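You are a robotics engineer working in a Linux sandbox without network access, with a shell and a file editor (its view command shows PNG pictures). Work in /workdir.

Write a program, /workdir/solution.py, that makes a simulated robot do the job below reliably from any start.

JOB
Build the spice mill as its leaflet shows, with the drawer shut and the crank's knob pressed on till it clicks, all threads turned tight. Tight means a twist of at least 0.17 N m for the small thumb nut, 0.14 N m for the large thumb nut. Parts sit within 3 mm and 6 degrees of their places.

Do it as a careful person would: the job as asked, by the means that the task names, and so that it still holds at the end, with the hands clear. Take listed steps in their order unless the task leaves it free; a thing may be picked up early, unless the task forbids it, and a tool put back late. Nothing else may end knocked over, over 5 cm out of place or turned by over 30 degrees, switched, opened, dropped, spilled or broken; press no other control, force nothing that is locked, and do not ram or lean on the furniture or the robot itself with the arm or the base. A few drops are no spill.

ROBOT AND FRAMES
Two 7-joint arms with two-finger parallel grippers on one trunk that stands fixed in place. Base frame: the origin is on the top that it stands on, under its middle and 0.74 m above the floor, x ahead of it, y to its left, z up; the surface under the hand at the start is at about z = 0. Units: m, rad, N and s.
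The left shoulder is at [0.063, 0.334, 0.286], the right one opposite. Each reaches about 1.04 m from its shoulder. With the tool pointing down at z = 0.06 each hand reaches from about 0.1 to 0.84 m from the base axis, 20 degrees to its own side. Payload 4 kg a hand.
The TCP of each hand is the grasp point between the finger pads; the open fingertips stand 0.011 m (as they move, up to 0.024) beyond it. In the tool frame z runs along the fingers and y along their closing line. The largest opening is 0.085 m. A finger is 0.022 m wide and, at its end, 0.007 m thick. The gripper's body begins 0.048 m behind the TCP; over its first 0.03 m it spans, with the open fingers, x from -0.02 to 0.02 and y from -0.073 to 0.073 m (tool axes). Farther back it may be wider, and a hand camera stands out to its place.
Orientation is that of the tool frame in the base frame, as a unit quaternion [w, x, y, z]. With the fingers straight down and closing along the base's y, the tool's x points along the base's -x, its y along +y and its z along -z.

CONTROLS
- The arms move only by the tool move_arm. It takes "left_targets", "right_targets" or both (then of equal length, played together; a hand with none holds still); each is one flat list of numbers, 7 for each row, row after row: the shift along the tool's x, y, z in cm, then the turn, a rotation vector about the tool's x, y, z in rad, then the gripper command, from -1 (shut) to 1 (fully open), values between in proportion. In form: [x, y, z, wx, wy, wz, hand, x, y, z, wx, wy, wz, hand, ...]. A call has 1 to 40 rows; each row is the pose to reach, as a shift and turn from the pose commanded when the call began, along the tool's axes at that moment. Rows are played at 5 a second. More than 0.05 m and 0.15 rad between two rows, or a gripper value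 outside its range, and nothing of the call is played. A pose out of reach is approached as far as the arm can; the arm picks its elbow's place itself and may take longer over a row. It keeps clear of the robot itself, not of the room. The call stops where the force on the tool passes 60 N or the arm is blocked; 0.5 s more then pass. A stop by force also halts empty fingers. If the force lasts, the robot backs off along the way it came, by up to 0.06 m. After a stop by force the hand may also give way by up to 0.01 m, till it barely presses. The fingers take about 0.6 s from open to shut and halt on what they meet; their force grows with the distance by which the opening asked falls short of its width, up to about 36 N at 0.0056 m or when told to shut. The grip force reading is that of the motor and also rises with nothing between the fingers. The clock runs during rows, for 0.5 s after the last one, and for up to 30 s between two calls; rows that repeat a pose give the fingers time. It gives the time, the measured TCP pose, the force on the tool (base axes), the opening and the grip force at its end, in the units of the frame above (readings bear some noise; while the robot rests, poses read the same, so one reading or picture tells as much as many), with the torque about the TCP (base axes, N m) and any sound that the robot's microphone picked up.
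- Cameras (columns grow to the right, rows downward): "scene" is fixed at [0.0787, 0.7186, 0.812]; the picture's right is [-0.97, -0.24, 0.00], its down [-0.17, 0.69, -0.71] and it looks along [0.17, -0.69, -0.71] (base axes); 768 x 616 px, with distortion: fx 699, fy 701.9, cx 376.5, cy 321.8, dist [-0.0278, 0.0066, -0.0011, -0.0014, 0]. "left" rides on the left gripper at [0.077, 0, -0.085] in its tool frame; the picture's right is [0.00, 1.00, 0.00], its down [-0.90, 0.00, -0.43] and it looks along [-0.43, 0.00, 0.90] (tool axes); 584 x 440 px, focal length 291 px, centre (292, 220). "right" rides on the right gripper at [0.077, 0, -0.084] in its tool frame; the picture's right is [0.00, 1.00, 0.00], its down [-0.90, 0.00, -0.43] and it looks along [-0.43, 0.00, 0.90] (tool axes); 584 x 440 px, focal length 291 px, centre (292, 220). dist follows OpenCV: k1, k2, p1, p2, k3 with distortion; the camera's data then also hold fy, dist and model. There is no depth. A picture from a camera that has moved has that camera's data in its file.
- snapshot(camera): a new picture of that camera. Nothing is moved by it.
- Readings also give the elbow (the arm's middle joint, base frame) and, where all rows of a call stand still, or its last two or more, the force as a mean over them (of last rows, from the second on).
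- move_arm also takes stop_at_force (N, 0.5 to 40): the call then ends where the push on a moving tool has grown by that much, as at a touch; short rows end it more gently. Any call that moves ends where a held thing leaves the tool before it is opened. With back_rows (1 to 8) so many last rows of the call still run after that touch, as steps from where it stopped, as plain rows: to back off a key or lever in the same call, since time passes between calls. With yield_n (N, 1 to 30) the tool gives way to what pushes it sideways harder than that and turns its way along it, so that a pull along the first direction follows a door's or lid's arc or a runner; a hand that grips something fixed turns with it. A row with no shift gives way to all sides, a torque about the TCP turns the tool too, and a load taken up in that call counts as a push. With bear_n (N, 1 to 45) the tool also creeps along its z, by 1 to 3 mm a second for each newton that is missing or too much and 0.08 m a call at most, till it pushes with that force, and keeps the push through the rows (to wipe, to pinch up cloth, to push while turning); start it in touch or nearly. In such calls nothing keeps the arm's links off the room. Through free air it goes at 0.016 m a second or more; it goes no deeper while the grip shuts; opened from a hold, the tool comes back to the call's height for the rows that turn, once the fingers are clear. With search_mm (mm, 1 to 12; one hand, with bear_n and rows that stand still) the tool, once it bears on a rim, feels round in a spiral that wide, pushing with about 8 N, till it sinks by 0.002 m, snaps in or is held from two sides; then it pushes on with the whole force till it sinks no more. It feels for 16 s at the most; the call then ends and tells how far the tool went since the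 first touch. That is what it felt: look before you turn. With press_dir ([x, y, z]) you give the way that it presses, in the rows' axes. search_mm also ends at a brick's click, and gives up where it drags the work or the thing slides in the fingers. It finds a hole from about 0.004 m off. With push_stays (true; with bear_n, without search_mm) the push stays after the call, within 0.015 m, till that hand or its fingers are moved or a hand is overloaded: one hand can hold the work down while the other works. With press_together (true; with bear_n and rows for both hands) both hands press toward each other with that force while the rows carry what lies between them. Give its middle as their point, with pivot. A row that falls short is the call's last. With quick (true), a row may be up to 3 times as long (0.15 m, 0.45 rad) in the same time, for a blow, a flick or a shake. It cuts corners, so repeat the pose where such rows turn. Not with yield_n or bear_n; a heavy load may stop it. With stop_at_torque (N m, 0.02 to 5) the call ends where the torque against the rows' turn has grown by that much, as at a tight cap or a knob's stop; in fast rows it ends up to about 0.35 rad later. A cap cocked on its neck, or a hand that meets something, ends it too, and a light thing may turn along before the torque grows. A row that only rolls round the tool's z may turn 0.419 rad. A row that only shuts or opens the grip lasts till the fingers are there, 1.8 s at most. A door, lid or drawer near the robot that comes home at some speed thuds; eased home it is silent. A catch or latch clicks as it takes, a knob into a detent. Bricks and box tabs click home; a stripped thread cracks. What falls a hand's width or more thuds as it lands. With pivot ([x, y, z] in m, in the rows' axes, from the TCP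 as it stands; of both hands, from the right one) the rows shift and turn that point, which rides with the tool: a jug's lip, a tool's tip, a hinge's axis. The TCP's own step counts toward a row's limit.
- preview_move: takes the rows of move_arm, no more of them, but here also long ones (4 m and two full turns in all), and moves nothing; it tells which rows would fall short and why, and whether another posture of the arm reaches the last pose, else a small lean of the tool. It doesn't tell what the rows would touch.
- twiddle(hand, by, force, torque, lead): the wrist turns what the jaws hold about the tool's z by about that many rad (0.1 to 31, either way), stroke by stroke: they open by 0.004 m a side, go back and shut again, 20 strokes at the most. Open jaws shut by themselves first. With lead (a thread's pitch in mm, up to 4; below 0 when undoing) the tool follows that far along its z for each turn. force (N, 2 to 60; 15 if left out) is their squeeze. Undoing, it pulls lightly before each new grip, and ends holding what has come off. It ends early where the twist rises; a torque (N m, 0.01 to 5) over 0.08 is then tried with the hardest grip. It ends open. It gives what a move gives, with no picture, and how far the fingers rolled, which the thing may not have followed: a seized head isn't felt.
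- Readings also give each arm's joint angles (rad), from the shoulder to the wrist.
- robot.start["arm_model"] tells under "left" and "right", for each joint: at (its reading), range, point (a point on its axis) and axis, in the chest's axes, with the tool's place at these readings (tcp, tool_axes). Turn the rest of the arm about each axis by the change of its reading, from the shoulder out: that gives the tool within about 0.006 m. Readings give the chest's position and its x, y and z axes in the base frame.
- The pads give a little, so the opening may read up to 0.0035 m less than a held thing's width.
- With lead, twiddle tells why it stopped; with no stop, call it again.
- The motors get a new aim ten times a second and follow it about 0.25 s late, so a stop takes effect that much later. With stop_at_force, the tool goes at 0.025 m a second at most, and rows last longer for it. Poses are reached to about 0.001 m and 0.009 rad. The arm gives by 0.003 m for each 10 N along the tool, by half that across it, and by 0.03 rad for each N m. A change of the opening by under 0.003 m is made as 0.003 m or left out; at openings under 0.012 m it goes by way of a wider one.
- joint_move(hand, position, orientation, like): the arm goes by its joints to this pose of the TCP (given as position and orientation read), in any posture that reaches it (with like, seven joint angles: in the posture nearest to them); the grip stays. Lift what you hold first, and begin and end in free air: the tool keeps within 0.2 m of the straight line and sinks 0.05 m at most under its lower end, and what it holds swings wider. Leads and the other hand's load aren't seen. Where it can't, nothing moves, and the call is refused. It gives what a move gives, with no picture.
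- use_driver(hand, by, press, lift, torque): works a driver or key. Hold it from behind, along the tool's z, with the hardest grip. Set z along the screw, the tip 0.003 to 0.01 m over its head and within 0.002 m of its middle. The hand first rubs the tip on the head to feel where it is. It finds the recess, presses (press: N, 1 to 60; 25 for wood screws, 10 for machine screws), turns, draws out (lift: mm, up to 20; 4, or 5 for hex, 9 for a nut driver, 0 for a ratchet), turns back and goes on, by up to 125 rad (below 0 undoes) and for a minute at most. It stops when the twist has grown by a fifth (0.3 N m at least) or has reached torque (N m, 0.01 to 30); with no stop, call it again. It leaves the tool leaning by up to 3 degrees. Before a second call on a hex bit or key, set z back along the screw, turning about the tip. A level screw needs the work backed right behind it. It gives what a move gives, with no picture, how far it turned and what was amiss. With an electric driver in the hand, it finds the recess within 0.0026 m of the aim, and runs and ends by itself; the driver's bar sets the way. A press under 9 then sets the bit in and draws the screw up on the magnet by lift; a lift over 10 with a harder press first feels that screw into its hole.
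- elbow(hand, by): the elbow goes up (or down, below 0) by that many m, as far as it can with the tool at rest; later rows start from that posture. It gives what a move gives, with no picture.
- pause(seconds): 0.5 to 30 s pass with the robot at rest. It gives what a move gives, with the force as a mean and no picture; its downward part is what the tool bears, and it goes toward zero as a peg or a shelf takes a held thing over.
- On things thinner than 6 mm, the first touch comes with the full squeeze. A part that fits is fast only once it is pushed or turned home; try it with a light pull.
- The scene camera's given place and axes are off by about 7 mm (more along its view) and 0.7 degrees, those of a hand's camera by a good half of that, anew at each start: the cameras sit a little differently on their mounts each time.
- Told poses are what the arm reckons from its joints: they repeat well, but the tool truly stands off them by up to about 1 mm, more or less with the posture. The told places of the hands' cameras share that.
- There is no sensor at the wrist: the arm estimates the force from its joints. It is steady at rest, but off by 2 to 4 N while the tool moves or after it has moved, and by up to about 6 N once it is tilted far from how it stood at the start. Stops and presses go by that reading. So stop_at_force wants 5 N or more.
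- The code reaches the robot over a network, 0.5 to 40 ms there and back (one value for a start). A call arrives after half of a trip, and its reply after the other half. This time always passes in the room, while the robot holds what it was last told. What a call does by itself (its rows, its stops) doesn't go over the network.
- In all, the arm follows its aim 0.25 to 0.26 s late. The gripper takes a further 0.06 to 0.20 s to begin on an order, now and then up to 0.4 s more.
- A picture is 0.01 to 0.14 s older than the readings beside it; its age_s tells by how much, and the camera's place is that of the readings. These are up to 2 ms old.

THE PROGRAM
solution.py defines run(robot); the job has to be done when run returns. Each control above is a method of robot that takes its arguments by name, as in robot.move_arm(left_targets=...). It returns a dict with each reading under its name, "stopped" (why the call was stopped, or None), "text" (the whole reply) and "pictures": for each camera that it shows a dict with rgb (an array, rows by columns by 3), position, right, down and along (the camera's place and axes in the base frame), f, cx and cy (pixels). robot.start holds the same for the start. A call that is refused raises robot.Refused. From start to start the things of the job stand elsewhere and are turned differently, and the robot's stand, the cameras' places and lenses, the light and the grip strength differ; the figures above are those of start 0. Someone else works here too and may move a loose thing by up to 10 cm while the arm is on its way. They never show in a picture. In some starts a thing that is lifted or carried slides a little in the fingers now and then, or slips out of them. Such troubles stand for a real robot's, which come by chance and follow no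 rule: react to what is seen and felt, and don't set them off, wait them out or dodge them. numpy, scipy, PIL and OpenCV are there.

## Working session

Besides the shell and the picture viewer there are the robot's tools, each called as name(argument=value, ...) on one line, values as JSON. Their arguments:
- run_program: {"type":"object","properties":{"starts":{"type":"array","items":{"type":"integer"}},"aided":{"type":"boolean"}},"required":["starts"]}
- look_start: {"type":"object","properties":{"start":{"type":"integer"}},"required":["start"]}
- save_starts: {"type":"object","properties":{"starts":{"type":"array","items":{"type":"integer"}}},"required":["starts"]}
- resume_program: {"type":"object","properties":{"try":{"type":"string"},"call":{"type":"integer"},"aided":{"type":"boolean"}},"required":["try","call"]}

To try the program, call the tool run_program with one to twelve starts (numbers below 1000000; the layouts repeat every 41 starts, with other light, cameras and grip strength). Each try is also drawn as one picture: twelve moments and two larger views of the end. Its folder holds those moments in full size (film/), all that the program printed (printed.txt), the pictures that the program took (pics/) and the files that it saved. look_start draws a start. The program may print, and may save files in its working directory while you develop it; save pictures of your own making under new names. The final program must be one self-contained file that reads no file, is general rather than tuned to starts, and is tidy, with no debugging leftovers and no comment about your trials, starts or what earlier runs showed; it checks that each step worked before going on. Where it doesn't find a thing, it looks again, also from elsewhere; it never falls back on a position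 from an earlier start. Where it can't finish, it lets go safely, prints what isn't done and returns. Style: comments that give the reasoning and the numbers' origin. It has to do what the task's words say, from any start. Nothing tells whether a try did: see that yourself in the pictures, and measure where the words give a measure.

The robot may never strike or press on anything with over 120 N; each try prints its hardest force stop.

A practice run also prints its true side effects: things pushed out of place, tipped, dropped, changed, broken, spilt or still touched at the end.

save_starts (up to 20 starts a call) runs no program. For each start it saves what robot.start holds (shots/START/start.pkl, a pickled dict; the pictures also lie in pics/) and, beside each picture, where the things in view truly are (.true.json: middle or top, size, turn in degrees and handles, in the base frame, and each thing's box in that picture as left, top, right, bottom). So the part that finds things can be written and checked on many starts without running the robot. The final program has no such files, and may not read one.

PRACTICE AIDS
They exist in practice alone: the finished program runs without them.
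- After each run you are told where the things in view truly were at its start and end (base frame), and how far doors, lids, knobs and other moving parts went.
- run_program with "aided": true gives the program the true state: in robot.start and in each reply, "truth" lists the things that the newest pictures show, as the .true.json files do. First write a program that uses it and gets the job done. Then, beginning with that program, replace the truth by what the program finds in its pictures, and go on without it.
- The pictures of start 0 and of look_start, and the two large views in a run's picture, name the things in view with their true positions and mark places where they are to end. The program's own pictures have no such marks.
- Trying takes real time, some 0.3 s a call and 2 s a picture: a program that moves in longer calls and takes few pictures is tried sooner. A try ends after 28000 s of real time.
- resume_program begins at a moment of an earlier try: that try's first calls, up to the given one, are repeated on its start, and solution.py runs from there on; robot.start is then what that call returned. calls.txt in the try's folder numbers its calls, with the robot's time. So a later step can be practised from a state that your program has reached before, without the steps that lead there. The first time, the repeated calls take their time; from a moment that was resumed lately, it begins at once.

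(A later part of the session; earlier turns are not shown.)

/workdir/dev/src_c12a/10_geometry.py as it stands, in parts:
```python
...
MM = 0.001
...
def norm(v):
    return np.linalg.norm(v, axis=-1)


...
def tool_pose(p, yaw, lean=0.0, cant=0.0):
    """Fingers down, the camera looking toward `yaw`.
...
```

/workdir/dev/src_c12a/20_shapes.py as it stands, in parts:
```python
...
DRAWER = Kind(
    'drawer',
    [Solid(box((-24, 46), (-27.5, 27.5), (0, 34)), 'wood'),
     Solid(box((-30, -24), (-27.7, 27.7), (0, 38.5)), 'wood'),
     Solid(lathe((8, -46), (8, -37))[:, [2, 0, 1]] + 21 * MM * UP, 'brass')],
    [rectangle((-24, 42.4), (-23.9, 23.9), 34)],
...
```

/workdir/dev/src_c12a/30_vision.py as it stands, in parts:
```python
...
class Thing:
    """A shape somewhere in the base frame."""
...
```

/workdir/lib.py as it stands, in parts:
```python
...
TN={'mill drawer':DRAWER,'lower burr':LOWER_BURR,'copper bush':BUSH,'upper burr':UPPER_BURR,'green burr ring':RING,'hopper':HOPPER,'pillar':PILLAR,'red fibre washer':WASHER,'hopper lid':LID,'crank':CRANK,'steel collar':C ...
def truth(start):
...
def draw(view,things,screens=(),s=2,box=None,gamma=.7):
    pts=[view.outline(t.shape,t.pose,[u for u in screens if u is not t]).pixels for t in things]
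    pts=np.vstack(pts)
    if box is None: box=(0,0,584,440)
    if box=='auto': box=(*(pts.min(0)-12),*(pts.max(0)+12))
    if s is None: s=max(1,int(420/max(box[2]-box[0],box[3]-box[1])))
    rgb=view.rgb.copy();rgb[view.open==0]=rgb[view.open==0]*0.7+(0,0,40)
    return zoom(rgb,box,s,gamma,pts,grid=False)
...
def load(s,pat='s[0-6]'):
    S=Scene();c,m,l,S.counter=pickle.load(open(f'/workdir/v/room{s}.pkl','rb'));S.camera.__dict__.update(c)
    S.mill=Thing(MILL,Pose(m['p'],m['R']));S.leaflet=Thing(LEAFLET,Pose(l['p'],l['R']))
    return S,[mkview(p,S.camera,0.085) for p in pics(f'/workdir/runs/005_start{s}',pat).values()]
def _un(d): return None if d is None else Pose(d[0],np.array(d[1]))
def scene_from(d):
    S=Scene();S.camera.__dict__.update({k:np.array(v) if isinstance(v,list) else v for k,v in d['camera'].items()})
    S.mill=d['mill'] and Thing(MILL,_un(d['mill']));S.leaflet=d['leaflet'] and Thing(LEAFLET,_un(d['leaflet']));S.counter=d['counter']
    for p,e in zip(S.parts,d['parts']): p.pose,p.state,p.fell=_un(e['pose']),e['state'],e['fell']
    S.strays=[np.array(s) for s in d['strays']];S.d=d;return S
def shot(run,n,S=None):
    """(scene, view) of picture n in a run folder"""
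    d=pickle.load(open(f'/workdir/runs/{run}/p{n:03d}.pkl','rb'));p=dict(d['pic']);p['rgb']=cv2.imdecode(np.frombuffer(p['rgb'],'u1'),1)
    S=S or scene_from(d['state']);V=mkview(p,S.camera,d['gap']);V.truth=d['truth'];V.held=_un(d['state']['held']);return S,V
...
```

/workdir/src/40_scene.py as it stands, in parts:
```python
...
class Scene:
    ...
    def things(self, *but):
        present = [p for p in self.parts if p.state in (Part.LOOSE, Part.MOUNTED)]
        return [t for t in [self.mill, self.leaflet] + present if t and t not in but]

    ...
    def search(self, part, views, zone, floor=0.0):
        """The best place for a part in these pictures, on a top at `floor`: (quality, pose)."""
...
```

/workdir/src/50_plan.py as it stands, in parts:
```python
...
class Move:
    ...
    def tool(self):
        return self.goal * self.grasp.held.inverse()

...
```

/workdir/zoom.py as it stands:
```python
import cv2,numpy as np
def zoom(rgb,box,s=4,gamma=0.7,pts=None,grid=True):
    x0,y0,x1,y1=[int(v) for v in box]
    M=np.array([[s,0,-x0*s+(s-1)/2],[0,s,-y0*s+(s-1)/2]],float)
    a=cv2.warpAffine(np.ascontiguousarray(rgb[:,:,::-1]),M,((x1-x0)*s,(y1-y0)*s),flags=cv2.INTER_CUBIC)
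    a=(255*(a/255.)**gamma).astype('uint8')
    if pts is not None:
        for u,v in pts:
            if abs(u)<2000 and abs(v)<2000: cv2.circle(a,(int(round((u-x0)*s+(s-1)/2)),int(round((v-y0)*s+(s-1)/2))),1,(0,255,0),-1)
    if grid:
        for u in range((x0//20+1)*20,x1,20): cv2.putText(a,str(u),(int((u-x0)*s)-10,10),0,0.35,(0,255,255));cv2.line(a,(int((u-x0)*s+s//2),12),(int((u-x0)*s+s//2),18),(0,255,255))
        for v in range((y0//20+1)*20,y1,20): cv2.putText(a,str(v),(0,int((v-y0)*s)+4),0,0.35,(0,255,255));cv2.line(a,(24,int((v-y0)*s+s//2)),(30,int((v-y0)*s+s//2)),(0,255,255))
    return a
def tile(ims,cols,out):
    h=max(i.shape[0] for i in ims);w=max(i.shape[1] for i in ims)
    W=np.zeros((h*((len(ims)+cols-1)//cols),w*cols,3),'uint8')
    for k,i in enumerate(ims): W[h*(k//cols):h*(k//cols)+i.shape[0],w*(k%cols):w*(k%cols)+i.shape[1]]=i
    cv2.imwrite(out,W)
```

```bash
cd /workdir && ./LL 033_start58 '==== 3' 'END' 170 | grep -v -E "joint_move|move_arm" | cut -c1-170 | head -70
```

```text
==== 3 place upper burr call 113 t 285
  114 t288.0  [399.0,-554.9,290.0] yaw 0.775 lean -0.003 n10 err [0.4,-0.8,-0.0] 0.005 F[0.0,-0.7,0.4] g30.4  
MOVE upper burr seat cost 0.08 hold 14.0 from [530.6,-485.1,111.0] yaw 0.546 lean 0.000 to [395.7,-556.9,192.0] yaw 0.000 lean 0.000
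  116 t292.5  [529.9,-486.4,171.4] yaw 0.549 lean -0.001 n9 err [-0.7,-1.3,0.4] 0.003 F[1.0,0.3,0.7] g26.4  
  117 PIC
refit upper burr q 0.68 moved [-0.3,-0.0,0.0] 0.008 
  118 t293.5  [530.8,-485.1,171.3] yaw 0.549 lean -0.000 n2 err [0.5,-0.0,0.3] 0.006 F[0.7,0.3,0.5] g26.4  
  119 t297.0 S10 [531.0,-484.9,111.4] yaw 0.549 lean -0.000 n15 err [0.7,0.2,0.4] 0.006 F[0.8,-0.1,0.3] g26.4  
  120 t298.1  [531.0,-484.8,111.3] yaw 0.549 lean -0.000 n1 err [0.7,0.3,0.3] 0.006 F[0.8,0.1,0.2] g14.1  
  121 t299.0  [530.2,-484.7,130.6] yaw 0.549 lean 0.001 n2 err [-0.1,0.4,-0.4] 0.006 F[0.8,-1.5,-3.6] g14.1  
  122 t300.2  [530.6,-484.6,230.8] yaw 0.549 lean -0.000 n16 err [134.9,72.3,-130.2] 0.548 F[0.2,-0.6,0.6] g0.0  stopped in row 4 (right hand): the held thing left the to
MISHAP Slip: stopped in row 4 (right hand): the held thing left the tool; the commanded pose is now the measured one
  123 t301.3  [530.7,-484.6,230.7] yaw 0.549 lean -0.000 n1 err [0.1,0.0,-0.1] 0.000 F[0.3,-0.6,0.4] g26.0  
  124 t303.2  [449.9,-484.3,290.2] yaw 0.549 lean -0.000 n7 err [-0.1,0.3,0.2] 0.000 F[1.4,-0.6,-0.2] g26.0  
HUNT upper burr [530.0,-485.0,119.5] yaw 0.554 up [0.0,0.0,1.0]
  125 t304.7  [450.1,-484.2,290.0] yaw 0.549 lean -0.000 n1 err [0.1,0.4,0.0] 0.000 F[1.3,-0.8,-0.2] g85.1  
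  127 PIC
  128 t306.5  [461.8,-526.1,299.9] yaw 0.549 lean -0.000 n1 err [0.0,0.4,0.4] 0.002 F[0.4,0.9,0.9] g85.1  
  130 PIC
search upper burr floor 0.000 q 0.39 [489.8,-421.9,24.9] yaw 1.252 up [0.309,0.935,-0.174] (9.4s)
search upper burr floor 0.066 q 0.19 [448.5,-667.5,90.9] yaw 1.367 up [0.199,0.964,-0.174] (4.5s)
  131 t326.5  [490.2,-553.5,299.9] yaw 2.113 lean -0.003 n1 err [-0.1,0.1,0.1] 0.000 F[0.1,0.1,0.5] g85.1  
  133 PIC
search upper burr floor 0.000 q 0.35 [493.6,-422.3,24.9] yaw 1.291 up [0.272,0.946,-0.174] (15.6s)
search upper burr floor 0.066 q 0.16 [377.6,-667.3,90.9] yaw 1.649 up [-0.077,0.982,-0.174] (6.7s)
  134 t354.1  [489.9,-443.4,299.6] yaw -2.597 lean -0.003 n1 err [0.0,-0.1,-0.1] 0.002 F[0.5,-0.4,0.4] g85.1  
  136 PIC
  137 t366.2  [479.9,-307.1,299.8] yaw 0.301 lean -0.000 n1 err [0.1,0.0,-0.1] 0.002 F[0.3,-0.8,0.1] g85.1  
  139 PIC
  140 t369.1  [490.0,-557.0,300.2] yaw 0.301 lean -0.002 n1 err [0.0,0.1,0.0] 0.002 F[0.3,0.1,0.1] g85.1  
  142 PIC
  143 t372.1  [469.8,-776.8,299.7] yaw 0.301 lean -0.000 n1 err [0.1,0.1,0.4] 0.003 F[1.1,-0.2,-1.2] g85.1  
  145 PIC
  146 t383.6  [249.6,-806.9,300.0] yaw -2.843 lean 0.004 n1 err [0.1,-0.1,-0.2] 0.000 F[0.4,-0.9,-0.2] g85.1  
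  148 PIC
  149 t386.7  [249.9,-557.1,299.5] yaw -2.843 lean 0.004 n1 err [0.0,-0.5,-0.1] 0.003 F[0.3,-1.2,-0.5] g85.1  
  151 PIC
search upper burr floor 0.000 q 0.31 [493.2,-422.4,24.9] yaw 1.288 up [0.275,0.946,-0.174] (40.0s)
search upper burr floor 0.066 q 0.12 [448.7,-460.0,90.9] yaw -1.605 up [-0.034,-0.984,-0.174] (18.4s)
search upper burr floor 0.000 q 0.35 [493.6,-422.3,24.9] yaw 1.291 up [0.272,0.946,-0.174] (12.2s)
search upper burr floor 0.066 q 0.16 [377.6,-667.3,90.9] yaw 1.649 up [-0.077,0.982,-0.174] (5.7s)
  152 t421.3  [254.3,-283.7,300.3] yaw -2.843 lean 0.004 n1 err [0.2,-0.1,0.0] 0.002 F[0.1,-0.2,-0.1] g85.1  
  154 PIC
  155 t429.7  [480.2,-306.7,300.2] yaw -0.601 lean 0.002 n1 err [-0.1,0.1,0.0] 0.003 F[-0.7,-0.4,0.6] g85.1  
  157 PIC
  158 t432.6  [489.8,-557.0,300.4] yaw -0.752 lean 0.000 n1 err [0.0,0.4,0.2] 0.000 F[-0.3,0.1,-0.3] g85.1  
  160 PIC
  161 t450.7  [469.9,-776.4,299.9] yaw -0.603 lean 0.001 n1 err [0.0,-0.1,0.0] 0.000 F[-0.3,0.5,-1.0] g85.1  
  163 PIC
  164 t462.1  [250.2,-806.5,299.7] yaw 2.540 lean 0.001 n1 err [0.0,-0.1,-0.2] 0.000 F[0.6,0.1,-0.1] g85.1  
  166 PIC
  167 t465.3  [250.2,-557.0,299.8] yaw 2.540 lean 0.001 n1 err [0.0,-0.5,0.0] 0.000 F[0.7,-0.9,0.1] g85.1  
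  169 PIC
search upper burr floor 0.000 q 0.24 [93.9,-928.2,24.9] yaw 3.085 up [-0.983,0.056,-0.174] (61.0s)
search upper burr floor 0.066 q 0.13 [448.5,-646.9,90.9] yaw 1.600 up [-0.028,0.984,-0.174] (29.1s)
search upper burr floor 0.000 q 0.35 [493.6,-422.3,24.9] yaw 1.291 up [0.272,0.946,-0.174] (13.0s)
search upper burr floor 0.066 q 0.16 [377.6,-667.3,90.9] yaw 1.649 up [-0.077,0.982,-0.174] (6.0s)
  170 t500.5  [280.1,-283.9,289.0] yaw 2.540 lean -0.001 n4 err [0.1,-0.7,-1.0] 0.002 F[-0.2,-0.5,-0.5] g85.1  
END 500.5
```

```bash
cd /workdir && grep -A12 "MOVE drawer seat.*hold 6.0" runs/02[6-9]*/log.txt runs/03*/log.txt | grep -E "MOVE|take_aim|TOUCH" | sed -e 's/runs.//' -e 's/.log.txt//' | cut -c1-150; cat > t62.py <<'EOF'
exec(open('lib.py').read())
ims=[]
for run,n in (('033_start55',35),('033_start57',50)):
    S,V=shot(run,n);T=V.truth if isinstance(V.truth,list) else V.truth['things']
    pose=V.tool*V.held
    print(run,[ (t['centre'],t['size'],t['yaw']) for t in T if 'drawer' in t['name']],pose(DRAWER.middle))
    ims.append(draw(V,[Thing(DRAWER,pose)],s=2,box=(120,150,560,440)))
S,V=shot('033_start58',130);ims.append(draw(V,S.things(),s=2,box=(100,40,540,330)))
S,V=shot('033_start57',62);ims.append(draw(V,S.things(),s=2,box=(100,40,540,330)))
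tile(ims,2,'v/a.png')
EOF
python t62.py
```

```text
027_start1:MOVE drawer seat cost 2.51 hold 6.0 from [157.5, 252.0, 56.5] yaw 2.795 lean -0.250 to [263.5, -103.8, 72.5] yaw -1.571 lean -0.250
027_start1-take_aim shift [0.2, -0.1, -1.0] slid [-0.3, -0.5, -1.7] turn [0.003, 0.004, -0.004] 
027_start1:MOVE drawer seat cost 2.60 hold 6.0 from [162.4, 250.2, 56.9] yaw -0.346 lean 0.450 to [263.5, -101.2, 72.9] yaw 1.570 lean 0.450
027_start1:MOVE drawer seat cost 2.51 hold 6.0 from [159.2, 251.3, 56.5] yaw 2.795 lean -0.250 to [263.5, -103.8, 72.5] yaw -1.571 lean -0.250
027_start1-take_aim shift [-0.0, -0.1, -1.0] slid [0.2, -0.4, -0.6] turn [0.006, 0.0, 0.008] 
027_start19:MOVE drawer seat cost 1.51 hold 6.0 from [341.4, 76.7, 54.5] yaw -0.808 lean 0.000 to [263.8, -107.4, 70.5] yaw -1.569 lean 0.000
027_start19-take_aim shift [0.0, 0.2, -0.7] slid [-0.2, -0.7, -2.4] turn [0.002, 0.003, -0.003] 
027_start2:MOVE drawer seat cost 1.65 hold 6.0 from [229.7, 190.6, 54.5] yaw 2.069 lean 0.000 to [213.3, -57.3, 70.5] yaw -1.573 lean 0.000
027_start3:MOVE drawer seat cost 2.11 hold 6.0 from [196.6, 194.5, 56.9] yaw -2.226 lean -0.450 to [264.0, -101.4, 72.9] yaw -1.570 lean -0.450
027_start3-take_aim shift [0.2, 0.0, -1.1] slid [0.0, -0.3, -1.3] turn [0.002, 0.001, 0.003] 
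027_start6:MOVE drawer seat cost 1.66 hold 6.0 from [118.5, 148.1, 54.5] yaw 0.188 lean 0.000 to [214.6, -56.7, 70.5] yaw -1.571 lean 0.000
027_start6-take_aim shift [-0.3, -0.1, -1.0] slid [0.1, -0.7, -2.2] turn [0.004, -0.001, 0.002] 
029_start10:MOVE drawer seat cost 1.87 hold 6.0 from [286.4, -543.1, 56.5] yaw 0.403 lean 0.250 to [263.6, -409.6, 72.0] yaw -1.572 lean 0.250
029_start13:MOVE drawer seat cost 1.51 hold 6.0 from [291.4, 178.8, 54.5] yaw -0.461 lean 0.000 to [213.3, -57.5, 70.0] yaw -1.570 lean 0.000
029_start13-take_aim shift [0, 0, 0] slid [-0.2, -1.0, 0.5] turn [-0.004, 0.001, -0.004] 
029_start14:MOVE drawer seat cost 2.01 hold 6.0 from [88.8, 152.6, 56.9] yaw -2.755 lean -0.450 to [213.5, -52.0, 72.4] yaw -1.570 lean -0.450
029_start14-take_aim shift [0, 0, 0] slid [-0.1, 0.2, -0.2] turn [-0.0, 0.003, -0.002] 
029_start19:MOVE drawer seat cost 1.51 hold 6.0 from [341.3, 76.7, 54.5] yaw -0.809 lean 0.000 to [263.7, -107.4, 70.0] yaw -1.569 lean 0.000
029_start19-take_aim shift [0, 0, 0] slid [-0.4, 0.1, -0.5] turn [-0.0, 0.002, 0.001] 
029_start9:MOVE drawer seat cost 1.83 hold 6.0 from [243.5, -15.1, 54.5] yaw -1.859 lean 0.000 to [263.9, -106.0, 70.0] yaw -1.570 lean 0.000
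029_start9-take_aim shift [0, 0, 0] slid [-0.3, -0.7, -0.2] turn [-0.003, -0.004, -0.003] 
030_start21:MOVE drawer seat cost 1.58 hold 6.0 from [440.0, -9.9, 54.5] yaw 2.774 lean 0.000 to [212.8, -57.8, 70.0] yaw 1.571 lean 0.000
030_start21-take_aim shift [0, 0, 0] slid [0.3, 0.3, 0.5] turn [-0.003, 0.001, 0.003] 
030_start25:MOVE drawer seat cost 1.78 hold 6.0 from [236.4, 121.4, 54.5] yaw -1.922 lean 0.000 to [263.5, -106.6, 70.0] yaw -1.572 lean 0.000
030_start25-take_aim shift [0, 0, 0] slid [0.2, -0.1, -0.6] turn [0.002, -0.001, 0.003] 
030_start26:MOVE drawer seat cost 1.80 hold 6.0 from [209.4, -66.7, 56.9] yaw 2.541 lean -0.450 to [264.9, -300.6, 72.4] yaw -1.571 lean -0.450
030_start26:MOVE drawer seat cost 4.80 hold 6.0 from [208.3, -66.7, 56.9] yaw 2.546 lean -0.450 to [264.9, -300.6, 72.4] yaw -1.571 lean -0.450
030_start26:MOVE drawer seat cost 7.79 hold 6.0 from [298.1, -59.0, 56.9] yaw 2.570 lean -0.450 to [264.9, -300.6, 72.4] yaw -1.571 lean -0.450
030_start26-take_aim shift [0, 0, 0] slid [-0.0, 0.1, -0.1] turn [-0.001, -0.002, 0.002] 
030_start27:MOVE drawer seat cost 2.69 hold 6.0 from [226.2, -304.7, 56.2] yaw 2.001 lean -0.650 to [265.4, -316.6, 71.7] yaw 1.572 lean -0.650
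030_start27-take_aim shift [0, 0, 0] slid [-0.2, 0.2, -0.5] turn [-0.002, 0.002, 0.004] 
030_start27:MOVE drawer seat cost 3.06 hold 6.0 from [216.5, -280.5, 55.0] yaw -1.132 lean -0.800 to [265.4, -293.2, 70.5] yaw -1.569 lean -0.800
030_start27-take_aim shift [0, 0, 0] slid [-0.3, -0.4, -0.6] turn [-0.003, 0.002, -0.001] 
030_start28:MOVE drawer seat cost 1.59 hold 6.0 from [270.6, -16.6, 56.9] yaw -1.684 lean -0.450 to [263.9, -302.4, 72.4] yaw -1.570 lean -0.450
030_start28-take_aim shift [0, 0, 0] slid [0.1, 0.0, -0.3] turn [0.004, -0.001, -0.006] 
030_start29:MOVE drawer seat cost 2.77 hold 6.0 from [125.5, 181.5, 56.5] yaw -1.580 lean 0.250 to [212.4, -154.6, 72.0] yaw 1.571 lean 0.250
030_start32:MOVE drawer seat cost 1.88 hold 6.0 from [271.1, -383.4, 56.9] yaw -1.753 lean -0.450 to [263.7, -512.1, 72.4] yaw 1.571 lean -0.450
031_start16:MOVE drawer seat cost 2.03 hold 6.0 from [259.7, -7.0, 56.9] yaw -0.174 lean -0.450 to [263.1, -201.2, 72.4] yaw -1.572 lean -0.450
031_start16-take_aim shift [0, 0, 0] slid [-0.3, -0.7, -4.6] turn [-0.007, -0.002, -0.006] 
031_start16:MOVE drawer seat cost 1.92 hold 6.0 from [266.8, -219.4, 56.9] yaw -1.265 lean -0.450 to [263.1, -201.2, 72.4] yaw -1.572 lean -0.450
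031_start16-take_aim shift [0, 0, 0] slid [0.1, 0.4, -0.8] turn [0.004, 0.01, -0.005] 
031_start27:MOVE drawer seat cost 2.69 hold 6.0 from [226.2, -304.6, 56.2] yaw 2.000 lean -0.650 to [265.5, -316.5, 71.7] yaw 1.572 lean -0.650
031_start27-take_aim shift [0, 0, 0] slid [0.1, 0.2, -0.0] turn [0.003, -0.002, 0.002] 
031_start35:MOVE drawer seat cost 1.77 hold 6.0 from [319.3, -141.4, 56.9] yaw -0.399 lean -0.450 to [263.9, -301.7, 72.4] yaw -1.570 lean -0.450
031_start35-take_aim shift [0, 0, 0] slid [-0.3, 0.2, 0.0] turn [-0.005, -0.002, 0.001] 
031_start36:MOVE drawer seat cost 2.46 hold 6.0 from [291.9, -606.6, 54.5] yaw -2.924 lean 0.000 to [263.8, -507.0, 70.0] yaw 1.570 lean 0.000
031_start36-take_aim shift [0, 0, 0] slid [-0.2, -1.5, -0.1] turn [-0.001, 0.002, -0.002] 
031_start37:MOVE drawer seat cost 1.79 hold 6.0 from [182.7, 257.2, 54.5] yaw -2.115 lean 0.000 to [214.2, -56.7, 70.0] yaw -1.571 lean 0.000
031_start37-take_aim shift [0, 0, 0] slid [-0.2, -0.6, -0.8] turn [-0.001, -0.001, 0.005] 
031_start7:MOVE drawer seat cost 3.16 hold 6.0 from [228.6, -74.6, 56.2] yaw -2.676 lean -0.650 to [263.8, -317.1, 71.7] yaw 1.569 lean -0.650
031_start7-take_aim shift [0, 0, 0] slid [-0.0, -0.2, -0.6] turn [0.001, -0.004, 0.005] 
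032_start42:MOVE drawer seat cost 2.33 hold 6.0 from [162.0, 249.9, 56.9] yaw 2.798 lean -0.450 to [264.3, -102.2, 72.4] yaw -1.574 lean -0.450
032_start42-take_aim shift [0, 0, 0] slid [-0.3, 0.2, 0.3] turn [-0.002, 0.001, -0.004] 
032_start45:MOVE drawer seat cost 2.08 hold 6.0 from [478.4, 69.4, 54.5] yaw -1.725 lean 0.000 to [264.5, -107.3, 70.0] yaw 1.570 lean 0.000
032_start48:MOVE drawer seat cost 3.16 hold 6.0 from [228.5, -74.8, 56.2] yaw -2.668 lean -0.650 to [264.2, -317.2, 71.7] yaw 1.569 lean -0.650
032_start48-take_aim shift [0, 0, 0] slid [-0.1, 0.2, -0.6] turn [-0.004, -0.0, 0.006] 
032_start50:MOVE drawer seat cost 1.84 hold 6.0 from [244.1, -16.8, 54.5] yaw -1.860 lean 0.000 to [263.8, -107.7, 70.0] yaw -1.574 lean 0.000
032_start50-take_aim shift [0, 0, 0] slid [-0.1, 0.3, -0.5] turn [0.008, -0.002, 0.004] 
032_start51:MOVE drawer seat cost 1.87 hold 6.0 from [286.7, -544.2, 56.5] yaw 0.410 lean 0.250 to [263.9, -410.7, 72.0] yaw -1.574 lean 0.250
033_start54:MOVE drawer seat cost 1.50 hold 6.0 from [290.4, 179.8, 54.5] yaw -0.498 lean 0.000 to [213.5, -57.0, 70.0] yaw -1.572 lean 0.000
033_start54-take_aim shift [0, 0, 0] slid [0.0, 0.1, 0.1] turn [0.002, 0.001, 0.004] 
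033_start55:MOVE drawer seat cost 2.01 hold 6.0 from [87.2, 153.0, 56.9] yaw -2.753 lean -0.450 to [214.0, -51.4, 72.4] yaw -1.568 lean -0.450
033_start55-take_aim shift [0, 0, 0] slid [-0.4, 0.5, -5.4] turn [0.002, -0.003, 0.004] 
033_start57:MOVE drawer seat cost 2.03 hold 6.0 from [260.1, -8.4, 56.9] yaw -0.174 lean -0.450 to [263.6, -202.7, 72.4] yaw -1.571 lean -0.450
033_start57-take_aim shift [0, 0, 0] slid [-0.2, 0.3, -9.1] turn [-0.002, 0.002, -0.001] 
033_start58:MOVE drawer seat cost 1.68 hold 6.0 from [229.9, -399.5, 56.9] yaw 2.599 lean -0.450 to [264.7, -562.2, 72.4] yaw 1.571 lean -0.450
033_start58-take_aim shift [0, 0, 0] slid [0.0, 0.9, -0.1] turn [0.001, 0.002, 0.001] 
033_start60:MOVE drawer seat cost 1.51 hold 6.0 from [340.6, 77.6, 54.5] yaw -0.808 lean 0.000 to [263.4, -106.5, 70.0] yaw -1.570 lean 0.000
033_start60-take_aim shift [0, 0, 0] slid [0.1, -0.6, 0.1] turn [-0.005, 0.0, -0.005] 
033_start62:MOVE drawer seat cost 1.57 hold 6.0 from [441.0, -10.1, 54.5] yaw 2.773 lean 0.000 to [214.0, -57.8, 70.0] yaw 1.571 lean 0.000
033_start62-take_aim shift [0, 0, 0] slid [0.1, -0.0, 0.8] turn [-0.004, 0.002, -0.003] 
033_start62:MOVE drawer seat cost 1.58 hold 6.0 from [221.7, -54.1, 56.9] yaw -1.571 lean -0.450 to [214.0, -52.5, 72.4] yaw -1.571 lean -0.450
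033_start62-take_aim shift [0, 0, 0] slid [-0.1, -0.6, 0.2] turn [-0.003, -0.007, -0.005] 
033_start62:MOVE drawer seat cost 1.90 hold 6.0 from [223.2, -59.8, 54.5] yaw 1.471 lean 0.000 to [214.0, -57.8, 70.0] yaw 1.571 lean 0.000
033_start62-take_aim shift [0, 0, 0] slid [0.1, -0.2, -1.3] turn [-0.0, 0.008, 0.005] 
033_start62:MOVE drawer seat cost 1.70 hold 6.0 from [221.8, -59.0, 54.5] yaw 1.571 lean 0.000 to [214.0, -57.8, 70.0] yaw 1.571 lean 0.000
033_start62-take_aim shift [0, 0, 0] slid [-0.0, 0.1, -0.2] turn [0.003, 0.005, -0.002] 
033_start55 [([0.241, -0.058, 0.07], [0.056, 0.092, 0.039], -90.0)] [ 0.241 -0.056  0.074]
033_start57 [([0.291, -0.206, 0.069], [0.056, 0.092, 0.039], -90.0)] [ 0.292 -0.207  0.075]
```

View /workdir/v/a.png

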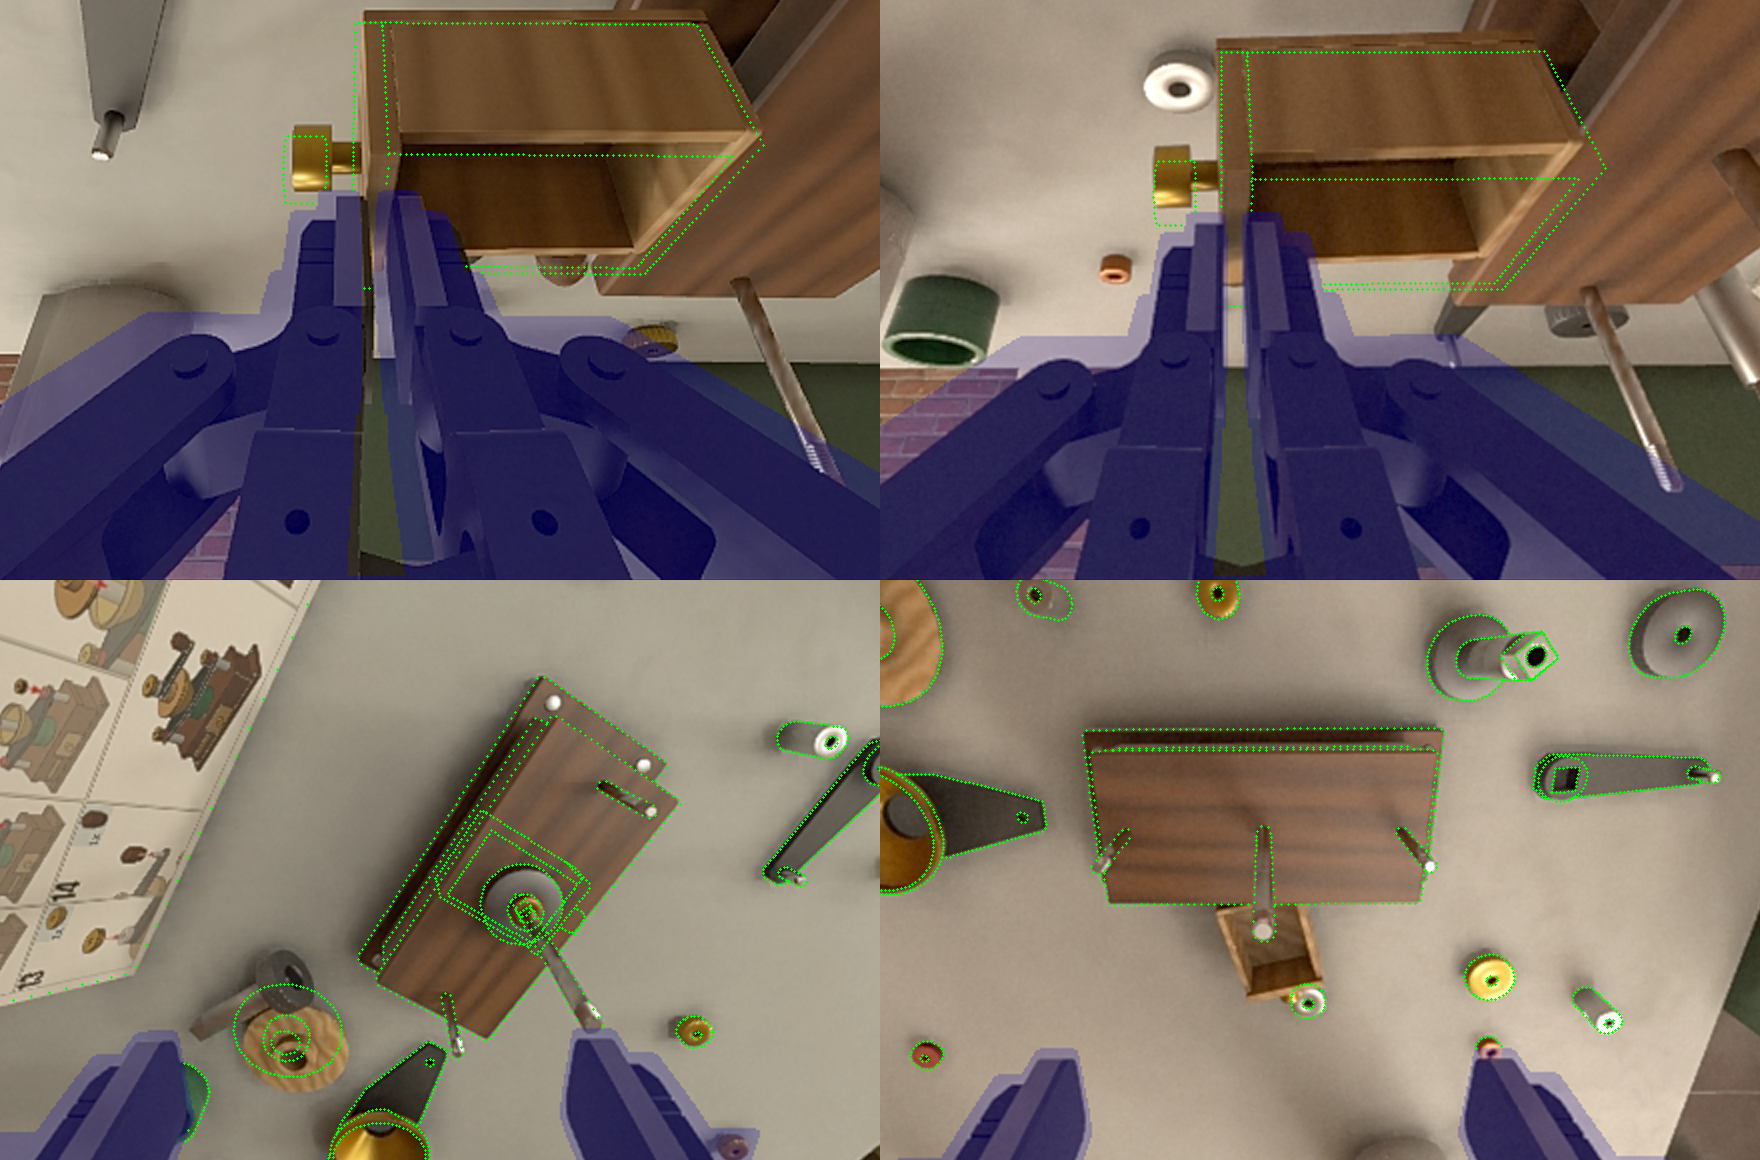

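```bash
cd /workdir && cat > t63.py <<'EOF'
exec(open('lib.py').read())
import re
NM={v:k for k,v in TN.items()}
for d in sorted(glob.glob('runs/029_*')+glob.glob('runs/03*_*')):
    try: L=open(d+'/log.txt').read().split('\n')
    except: continue
    for i,l in enumerate(L):
        if l.startswith('take_aim'):
            n=int(L[i-1].split()[0]);D=pickle.load(open(f'{d}/p{n:03d}.pkl','rb'))
            T=D['truth'];
            if not T: continue
            T=T if isinstance(T,list) else T['things']
            S=scene_from(D['state']);k=S.parts[D['state']['part']].kind
            m=re.search(r'(\[[-\d., ]*\]) yaw ([-\d.]*) lean ([-\d.]*)',L[i-2]);tool=tool_pose(np.array(eval(m[1]))*MM,float(m[2]),float(m[3]))
            mid=(tool*_un(D['state']['held']))(k.middle)
            c=[np.array(t['centre']) for t in T if t['name']==NM[k]]
            if not c: continue
            e=min((x-mid for x in c),key=norm)
            if norm(e)>3*MM: print(d[5:],n,k.name,'lean',m[3],'world',np.round(e*1e3,1),'tool',np.round(e@tool.R*1e3,1),'est',re.search(r'slid (.*)',l)[1])
EOF
python t63.py
```

```text
029_start12 126 upper burr lean -0.000 world [ 0.5 -0.6 -3.3] tool [-0.6  0.5  3.3] est [-0.1, -0.5, -3.5] turn [-0.001, -0.001, -0.004] 
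029_start12 328 crank lean -0.461 world [-0.  -5.7 -2.9] tool [-3.8 -0.   5.2] est [-0.0, 0.4, -0.1] turn [0.003, -0.008, -0.001] 
029_start18 111 upper burr lean -0.008 world [-0.4  0.5 -4.7] tool [-0.5  0.4  4.7] est [-0.2, -1.0, -5.8] turn [-0.004, 0.006, 0.001] 
030_start25 183 hopper lean 0.657 world [-1.3  0.1 -6.9] tool [-5.2  0.1  4.7] est [0.1, -0.0, -6.8] turn [-0.003, 0.002, -0.003] 
030_start26 465 large thumb nut lean 0.003 world [ 2.1 -3.2  0.3] tool [-3.8  0.1 -0.3] est [-0.2, -0.0, -0.8] turn [-0.001, -0.002, -0.001] 
030_start28 335 crank lean -0.252 world [-0.6 -4.3 -0.2] tool [-4.1 -0.6  1.3] est [-0.2, -0.0, -0.6] turn [-0.002, 0.007, 0.002] 
030_start32 219 small thumb nut lean 0.004 world [-0.4 -1.  -5.5] tool [-1.1 -0.2  5.5] est [-0.1, -0.0, -5.8] turn [-0.002, 0.003, -0.002] 
031_start38 464 small thumb nut lean 0.004 world [ 0.7 -3.1  0.4] tool [-3.2 -0.1 -0.4] est [0.4, -0.8, -0.8] turn [-0.003, -0.006, -0.004] 
031_start7 253 hopper lean -0.654 world [ 1.6  0.5 -2.8] tool [ 3.  -0.5  1.2] est [1.1, 0.0, 0.4] turn [-0.002, -0.003, -0.004] 
032_start51 184 washer lean 0.251 world [ 0.1  0.4 -3. ] tool [-0.4  0.1  3. ] est [0.3, -0.1, -2.7] turn [-0.003, 0.0, 0.002] 
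033_start53 341 lid lean 0.004 world [ 0.3 -0.2 -3.2] tool [-0.3 -0.1  3.2] est [-0.4, -0.1, -4.2] turn [-0.004, 0.001, 0.0] 
033_start55 35 drawer lean -0.448 world [-0. -2. -4.] tool [-0.1 -0.1  4.5] est [-0.4, 0.5, -5.4] turn [0.002, -0.003, 0.004] 
033_start57 50 drawer lean -0.439 world [-0.2  0.3 -5.9] tool [ 2.8 -0.2  5.2] est [-0.2, 0.3, -9.1] turn [-0.002, 0.002, -0.001] 
033_start59 199 washer lean 0.007 world [ 0.5 -0.8  2.9] tool [-0.9  0.  -2.9] est [0.0, -0.0, -0.3] turn [-0.002, -0.003, 0.004] 
033_start59 235 small thumb nut lean 0.005 world [ 0.5  0.2 -3.4] tool [-0.3  0.4  3.4] est [-0.1, -0.4, -3.2] turn [-0.002, -0.002, 0.004] 
033_start62 50 drawer lean -0.003 world [ 0.1  0.4 -3.6] tool [-0.4 -0.1  3.6] est [0.1, -0.0, 0.8] turn [-0.004, 0.002, -0.003] 
033_start63 364 large thumb nut lean -0.006 world [ 0.2 -0.5 -4. ] tool [-0.3 -0.4  4. ] est [-0.5, 0.1, -2.7] turn [0.0, 0.005, 0.001] 
```

```bash
cd /workdir && sed -n 1,306p src/30_vision.py
```

```text
# ---------------------------------------------------------------- pictures

class Camera:
    """How the hand camera truly sits: its told place, corrected by `fix` (shift, turn)."""

    TOLD = Pose(vec(78.0, 1.8, -84.6) * MM, rot_y(-0.4445) @ rot_z(PI / 2))

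    def __init__(self):
        self.fix = np.zeros(6)
        self.slack = 15     # px by which the fingers may show off their place; less once calibrated
        self.table = None   # the bare table's tint in this light; colours are judged against it


def tint(rgb):
    """Log ratios red to green and green to blue, which shade hardly changes, and log brightness."""
    level = np.log(rgb + 6)
    return np.dstack([level[..., 0] - level[..., 1], level[..., 1] - level[..., 2], level.mean(2)])


# Hue (degrees), its tolerance and the least saturation of each finish, in the plane of the two
# ratios with the table at zero. Measured on the parts; steel and black have no hue.
HUES = {'red': (12, 12, 0.6), 'walnut': (36, 16, 0.15), 'copper': (42, 13, 0.3),
        'wood': (57, 10, 0.25), 'brass': (78, 17, 0.45), 'green': (140, 40, 0.08)}


def disc(radius):
    return cv2.getStructuringElement(cv2.MORPH_ELLIPSE, (2 * radius + 1,) * 2)


def look_up(image, pixels):
    """Interpolated values of an image at an array of (column, row); zero outside it."""
    shape = pixels.shape[:-1] + image.shape[2:]
    if not pixels.size:
        return np.zeros(shape, image.dtype)
    grid = np.ascontiguousarray(pixels, 'f4').reshape(-1, pixels.shape[-2], 2)
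    return cv2.remap(image, grid, None, cv2.INTER_LINEAR).reshape(shape)


class Outline:
    """Sample points on a shape's visible edges: in its frame, in the picture, and their normals."""

    def __init__(self, points, pixels, normals, finishes, share=1.0):
        self.points, self.pixels, self.normals = points, pixels, normals
        self.finishes, self.share = finishes, share

    def only(self, keep):
        return Outline(self.points[keep], self.pixels[keep], self.normals[keep],
                       self.finishes[keep], keep.mean() if keep.size else 0.0)


class View:
    """One picture of the hand camera."""

    def __init__(self, picture, camera, gap):
        self.camera, self.gap = camera, gap
        self.f, self.centre = picture['f'], vec(picture['cx'], picture['cy']) - 0.5
        u, _, v = np.linalg.svd(np.array([picture[k] for k in ('right', 'down', 'along')]).T)
        self.told = Pose(picture['position'], u @ v)
        self.tool = self.told * Camera.TOLD.inverse()
        self.smooth = cv2.GaussianBlur(picture['rgb'].astype('f4'), (0, 0), 0.7)
        self.refresh()

    def refresh(self):
        """Take over the camera's present correction, and mask what the fingers cover."""
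        self.eye = self.told * Pose().nudged(self.camera.fix)
        self.open = np.ones(self.smooth.shape[:2], np.uint8)
        self.open[:2] = self.open[-2:] = self.open[:, :2] = self.open[:, -2:] = 0
        fingers = [self.tool(piece) for piece in gripper(self.gap).pieces]
        self.open = self.without(fingers, self.camera.slack)

    def without(self, bodies, slack):
        """The open part of the picture, less these convex bodies and `slack` px round them."""
        covered = np.zeros_like(self.open)
        for points in bodies:
            seen = (points - self.eye.p) @ self.eye.R
            front, back = seen[seen[:, 2] > 0.01, None], seen[seen[:, 2] <= 0.01]
            if len(front):      # what lies behind the camera is cut off
                cuts = front + (back - front) * (0.01 - front[..., 2:]) / (back - front)[..., 2:]
                seen = np.vstack([front[:, 0], cuts.reshape(-1, 3)])
                hull = cv2.convexHull(self.pixels(seen).round().astype('i4'))
                cv2.fillConvexPoly(covered, hull, 1)
        return self.open * (1 - cv2.dilate(covered, disc(slack)))

    def pixels(self, seen):
        return seen[..., :2] / np.maximum(seen[..., 2:], 0.01) * self.f + self.centre

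    def project(self, points):
        return self.pixels((points - self.eye.p) @ self.eye.R)

    def faces(self, point, radius):
        """Whether any of a ball can be in the picture."""
        seen = (point - self.eye.p) @ self.eye.R
        return (np.abs(seen[:2]) < seen[2] * self.centre / self.f + 1.4 * radius).all()

    def edges(self, shape, pose, eye=None, most=500):
        """The edges that `shape` would show at `pose` if nothing else were in the way."""
        seen = (eye or self.eye).inverse() * pose
        loops = [solid.points[cv2.convexHull(self.pixels(seen(solid.points)).astype('f4'),
                                             returnPoints=False)[:, 0]]
                 for solid in shape.solids] + shape.rims
        finishes = [solid.finish for solid in shape.solids] + [''] * len(shape.rims)
        finishes = np.repeat(finishes, [len(loop) for loop in loops])
        starts, ends = np.vstack(loops), np.vstack([np.roll(loop, -1, 0) for loop in loops])
        along = self.pixels(seen(ends)) - self.pixels(seen(starts))
        lengths = norm(along) + 1e-9
        total = np.cumsum(lengths)
        marks = np.arange(0, total[-1], max(2.0, total[-1] / most))
        i = np.searchsorted(total, marks)
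        points = ends[i] + (starts[i] - ends[i]) * ((total[i] - marks) / lengths[i])[:, None]
        own = np.ones(len(i), bool)
        for solid in shape.solids:
            own &= ~solid.hides(seen.inverse().p, points, -0.25 * MM)
        outward = along[i][:, ::-1] * (1, -1) / lengths[i, None]
        return Outline(points, self.pixels(seen(points)), outward, finishes[i]).only(own)

    def outline(self, shape, pose, screens=(), eye=None, outer=False):
        """Those edges, less what the fingers or the things in `screens` hide.

        With `outer`, only the silhouette of the whole: it is the one edge that a wide search
        can't mix up with its neighbours.
        """
        eye = eye or self.eye
        edges = self.edges(shape, pose, eye)
        keep = (look_up(self.open, edges.pixels) > 0) | (shape is PAD_SIDES)
        if outer:
            beside = np.c_[(edges.pixels + 2 * edges.normals - self.centre) / self.f, keep * 0 + 1]
            into = pose.inverse() * eye
            for solid in shape.solids:
                keep &= ~solid.hides(into.p, into(beside), 0)
        for other in screens:
            if in_line(eye.p, pose(shape.middle), shape.radius, other):
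                into = other.pose.inverse()
                points = (into * pose)(edges.points)
                for solid in other.shape.solids:
                    keep[keep] = ~solid.hides(into(eye.p), points[keep], 0.8 * MM)
        return edges.only(keep)

    @cached_property
    def grain(self):
        """Edge directions as a doubled-angle field: length 1 on a clear edge, 0 on a plain face."""
        level = np.log(self.smooth + 30)
        dx, dy = (cv2.Sobel(level, -1, *order) / 8 for order in ((1, 0), (0, 1)))
        power = (dx * dx + dy * dy).sum(2)
        faint = max(6 * np.median(power), 0.03 ** 2)
        field = np.dstack([(dx * dx - dy * dy).sum(2), 2 * (dx * dy).sum(2)])
        return field / (power + faint)[..., None].astype('f4')

    @cached_property
    def soft_grain(self):
        return cv2.GaussianBlur(self.grain, (0, 0), 1.5)

    @cached_property
    def colours(self):
        """For each finish, where the picture could show it; and where it shows bare table."""
        a, b, level = np.moveaxis(tint(self.smooth) - self.camera.table, -1, 0)
        hue, saturation = np.degrees(np.arctan2(b, a)), np.hypot(a, b)
        maps = {name: (np.abs(hue - middle) < tolerance) & (saturation > least)
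                for name, (middle, tolerance, least) in HUES.items()}
        maps['steel'] = saturation < 0.2
        maps['black'] = (saturation < 0.2) & (level < -0.2)
        maps['paper'] = (saturation < 0.3) & (level > 0)
        # Bare table is grey and smooth over a large area; a steel face is grey and smooth too, but
        # its edge cuts it off from the rest.
        plain = (saturation < 0.2) & (level > -1.1) & (norm(self.soft_grain) < 0.3)
        plain = cv2.morphologyEx(plain.astype('u1'), cv2.MORPH_OPEN, disc(2))
        _, labels, sizes, _ = cv2.connectedComponentsWithStats(plain, connectivity=4)
        maps['table'] = (plain > 0) & (sizes[labels, cv2.CC_STAT_AREA] > 2500)
        return {name: where.astype('f4') for name, where in maps.items()}

    def agreement(self, outline, pixels, mask, grain):
        """How well an outline, drawn at `pixels` (any number of times), fits edges and colours.

        Gives the fit, from 0 to 1, and the share of the outline that lies in `mask`.
        """
        nx, ny = outline.normals.T
        shown = look_up(mask, pixels).astype('f4')
        cosine, sine = np.moveaxis(look_up(grain, pixels), -1, 0)
        aligned = (shown * cosine) @ (nx * nx - ny * ny) + (shown * sine) @ (2 * nx * ny)
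        inside = pixels - (2.5 * outline.normals).astype('f4')
        coloured = sum((shown * look_up(self.colours[name], inside)) @ (outline.finishes == name)
                       for name in set(outline.finishes) - {''})
        edge = aligned / (shown.sum(-1) + 1)
        colour = (coloured + 1) / (shown @ (outline.finishes != '') + 2)
        return np.maximum(edge, 0) * np.minimum(0.3 + colour, 1), shown.mean(-1)

    def edge_offsets(self, outline, reach):
        """Along each normal, how far off the best edge within `reach` px is, and how strong."""
        steps = spread(reach + 1, 0.5)
        across = outline.pixels[:, None] + outline.normals[:, None] * steps[:, None]
        profile = look_up(self.smooth, across)
        slope, steps = norm(profile[:, 2:] - profile[:, :-2]), steps[2:-2]
        before, here, after = slope[:, :-2], slope[:, 1:-1], slope[:, 2:]
        merit = here * (here >= before) * (here >= after) * np.exp(-0.5 * (steps / reach) ** 2)
        best = np.arange(len(merit)), merit.argmax(1)
        a, b, c = before[best], here[best], after[best]
        between = np.clip(0.25 * (a - c) / np.minimum(a - 2 * b + c, -1e-6), -0.5, 0.5)
        return steps[best[1]] + between, merit[best]


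def in_line(eye, middle, radius, other):
    """Whether `other` can overlap a ball, as seen from the eye."""
    a, b = middle - eye, other.middle - eye
    return norm(a / norm(a) - b / norm(b)) < 1.1 * (radius / norm(a) + other.shape.radius / norm(b))


class Thing:
    """A shape somewhere in the base frame."""

    def __init__(self, shape, pose):
        self.shape, self.pose = shape, pose

    @property
    def middle(self):
        return self.pose(self.shape.middle)

    @property
    def bodies(self):
        return [self.pose(solid.points) for solid in self.shape.solids]


def adjust(sights, doubt, reaches):
    """Move models onto the edges in pictures (Gauss-Newton, with outliers weighted down).

    A sight is (view, shape, screens, used, place); place(x) gives the camera's pose and the
    shape's, and depends on the numbers x[used]. `doubt` is how far each number may be from zero.
    `reaches` are the search widths, in px, of the rounds.
    """
    x = np.zeros(len(doubt))
    for reach in reaches:
        stiffness, pull = np.diag(1 / doubt ** 2), -x / doubt ** 2
        for view, shape, screens, used, place in sights:
            eye, pose = place(x)
            outline = view.outline(shape, pose, screens, eye, outer=reach > 3 or shape is MILL)
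            if len(outline.points) < 8:
                continue
            offsets, strength = view.edge_offsets(outline, reach)
            slopes = []
            for k in used:
                eye, pose = place(x + 1e-5 * (np.arange(len(x)) == k))
                moved = view.pixels((eye.inverse() * pose)(outline.points)) - outline.pixels
                slopes.append((moved * outline.normals).sum(1) / 1e-5)
            # A slope of 12 grey levels a pixel counts as a full edge, good to 0.7 px.
            weight = (np.minimum(strength / 12, 1) / 0.7) ** 2
            weight = weight / (1 + (offsets / (0.3 * reach)) ** 2)
            slopes = np.array(slopes)
            stiffness[np.ix_(used, used)] += (slopes * weight) @ slopes.T
            pull[used] += (slopes * weight) @ offsets
        x = x + np.linalg.solve(stiffness, pull)
    return x


def freedoms(shifts=(), turns=()):
    """Ways in which a fit may move a thing; the length of each is how far it is expected to."""
    return np.array([np.r_[way, 0, 0, 0] for way in shifts]
                    + [np.r_[0, 0, 0, way] for way in turns])


ON_TABLE = freedoms([(5 * MM, 0, 0), (0, 5 * MM, 0)], [(0, 0, 0.15)])


def fit(shape, pose, views, screens, free=ON_TABLE, reaches=(4, 3, 2, 1.5)):
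    """The pose near `pose` at which the shape lies best on the edges in these pictures."""
    middle = pose(shape.middle)

    def placer(view):
        return lambda x: (view.eye, pose.nudged(x @ free, middle))

    sights = [(view, shape, screens, range(len(free)), placer(view))
              for view in views if view.faces(middle, shape.radius)]
    return pose.nudged(adjust(sights, np.ones(len(free)), reaches) @ free, middle)


def match(shape, pose, views, screens):
    """How well the pictures show the shape at `pose` (0 to 1), and how often it is in view."""
    total, shown = 0.0, 0.0
    for view in views:
        if view.faces(pose(shape.middle), shape.radius):
            outline = view.outline(shape, pose, screens)
            if len(outline.points) >= 8:
                quality, _ = view.agreement(outline, outline.pixels, view.open, view.grain)
                total, shown = total + quality * outline.share, shown + outline.share
    return total / (shown + 0.05), shown


def scan(shape, pose, shifts, views, masks):
    """A quick, soft `match` of the shape at many small shifts from `pose`."""
    total, shown = np.zeros(len(shifts)), np.zeros(len(shifts))
    for view, mask in zip(views, masks):
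        if view.faces(pose(shape.middle), shape.radius + norm(shifts).max()):
            edges = view.edges(shape, pose, most=100)
            seen = ((view.eye.inverse() * pose)(edges.points).T.astype('f4')[:, None]
                    + (shifts @ view.eye.R).T.astype('f4')[:, :, None])
            pixels = np.dstack([seen[k] / np.maximum(seen[2], 0.01) * view.f + float(view.centre[k])
                                for k in (0, 1)])
            quality, share = view.agreement(edges, pixels, mask, view.soft_grain)
            total, shown = total + quality * share, shown + share
    return total / (shown + 0.4)


def level_shifts(reach, step):
    return np.array([(x, y, 0) for x in spread(reach, step) for y in spread(reach, step)])


SPOT = 20 * MM      # each of the `spots` stands for the places this far round it
```

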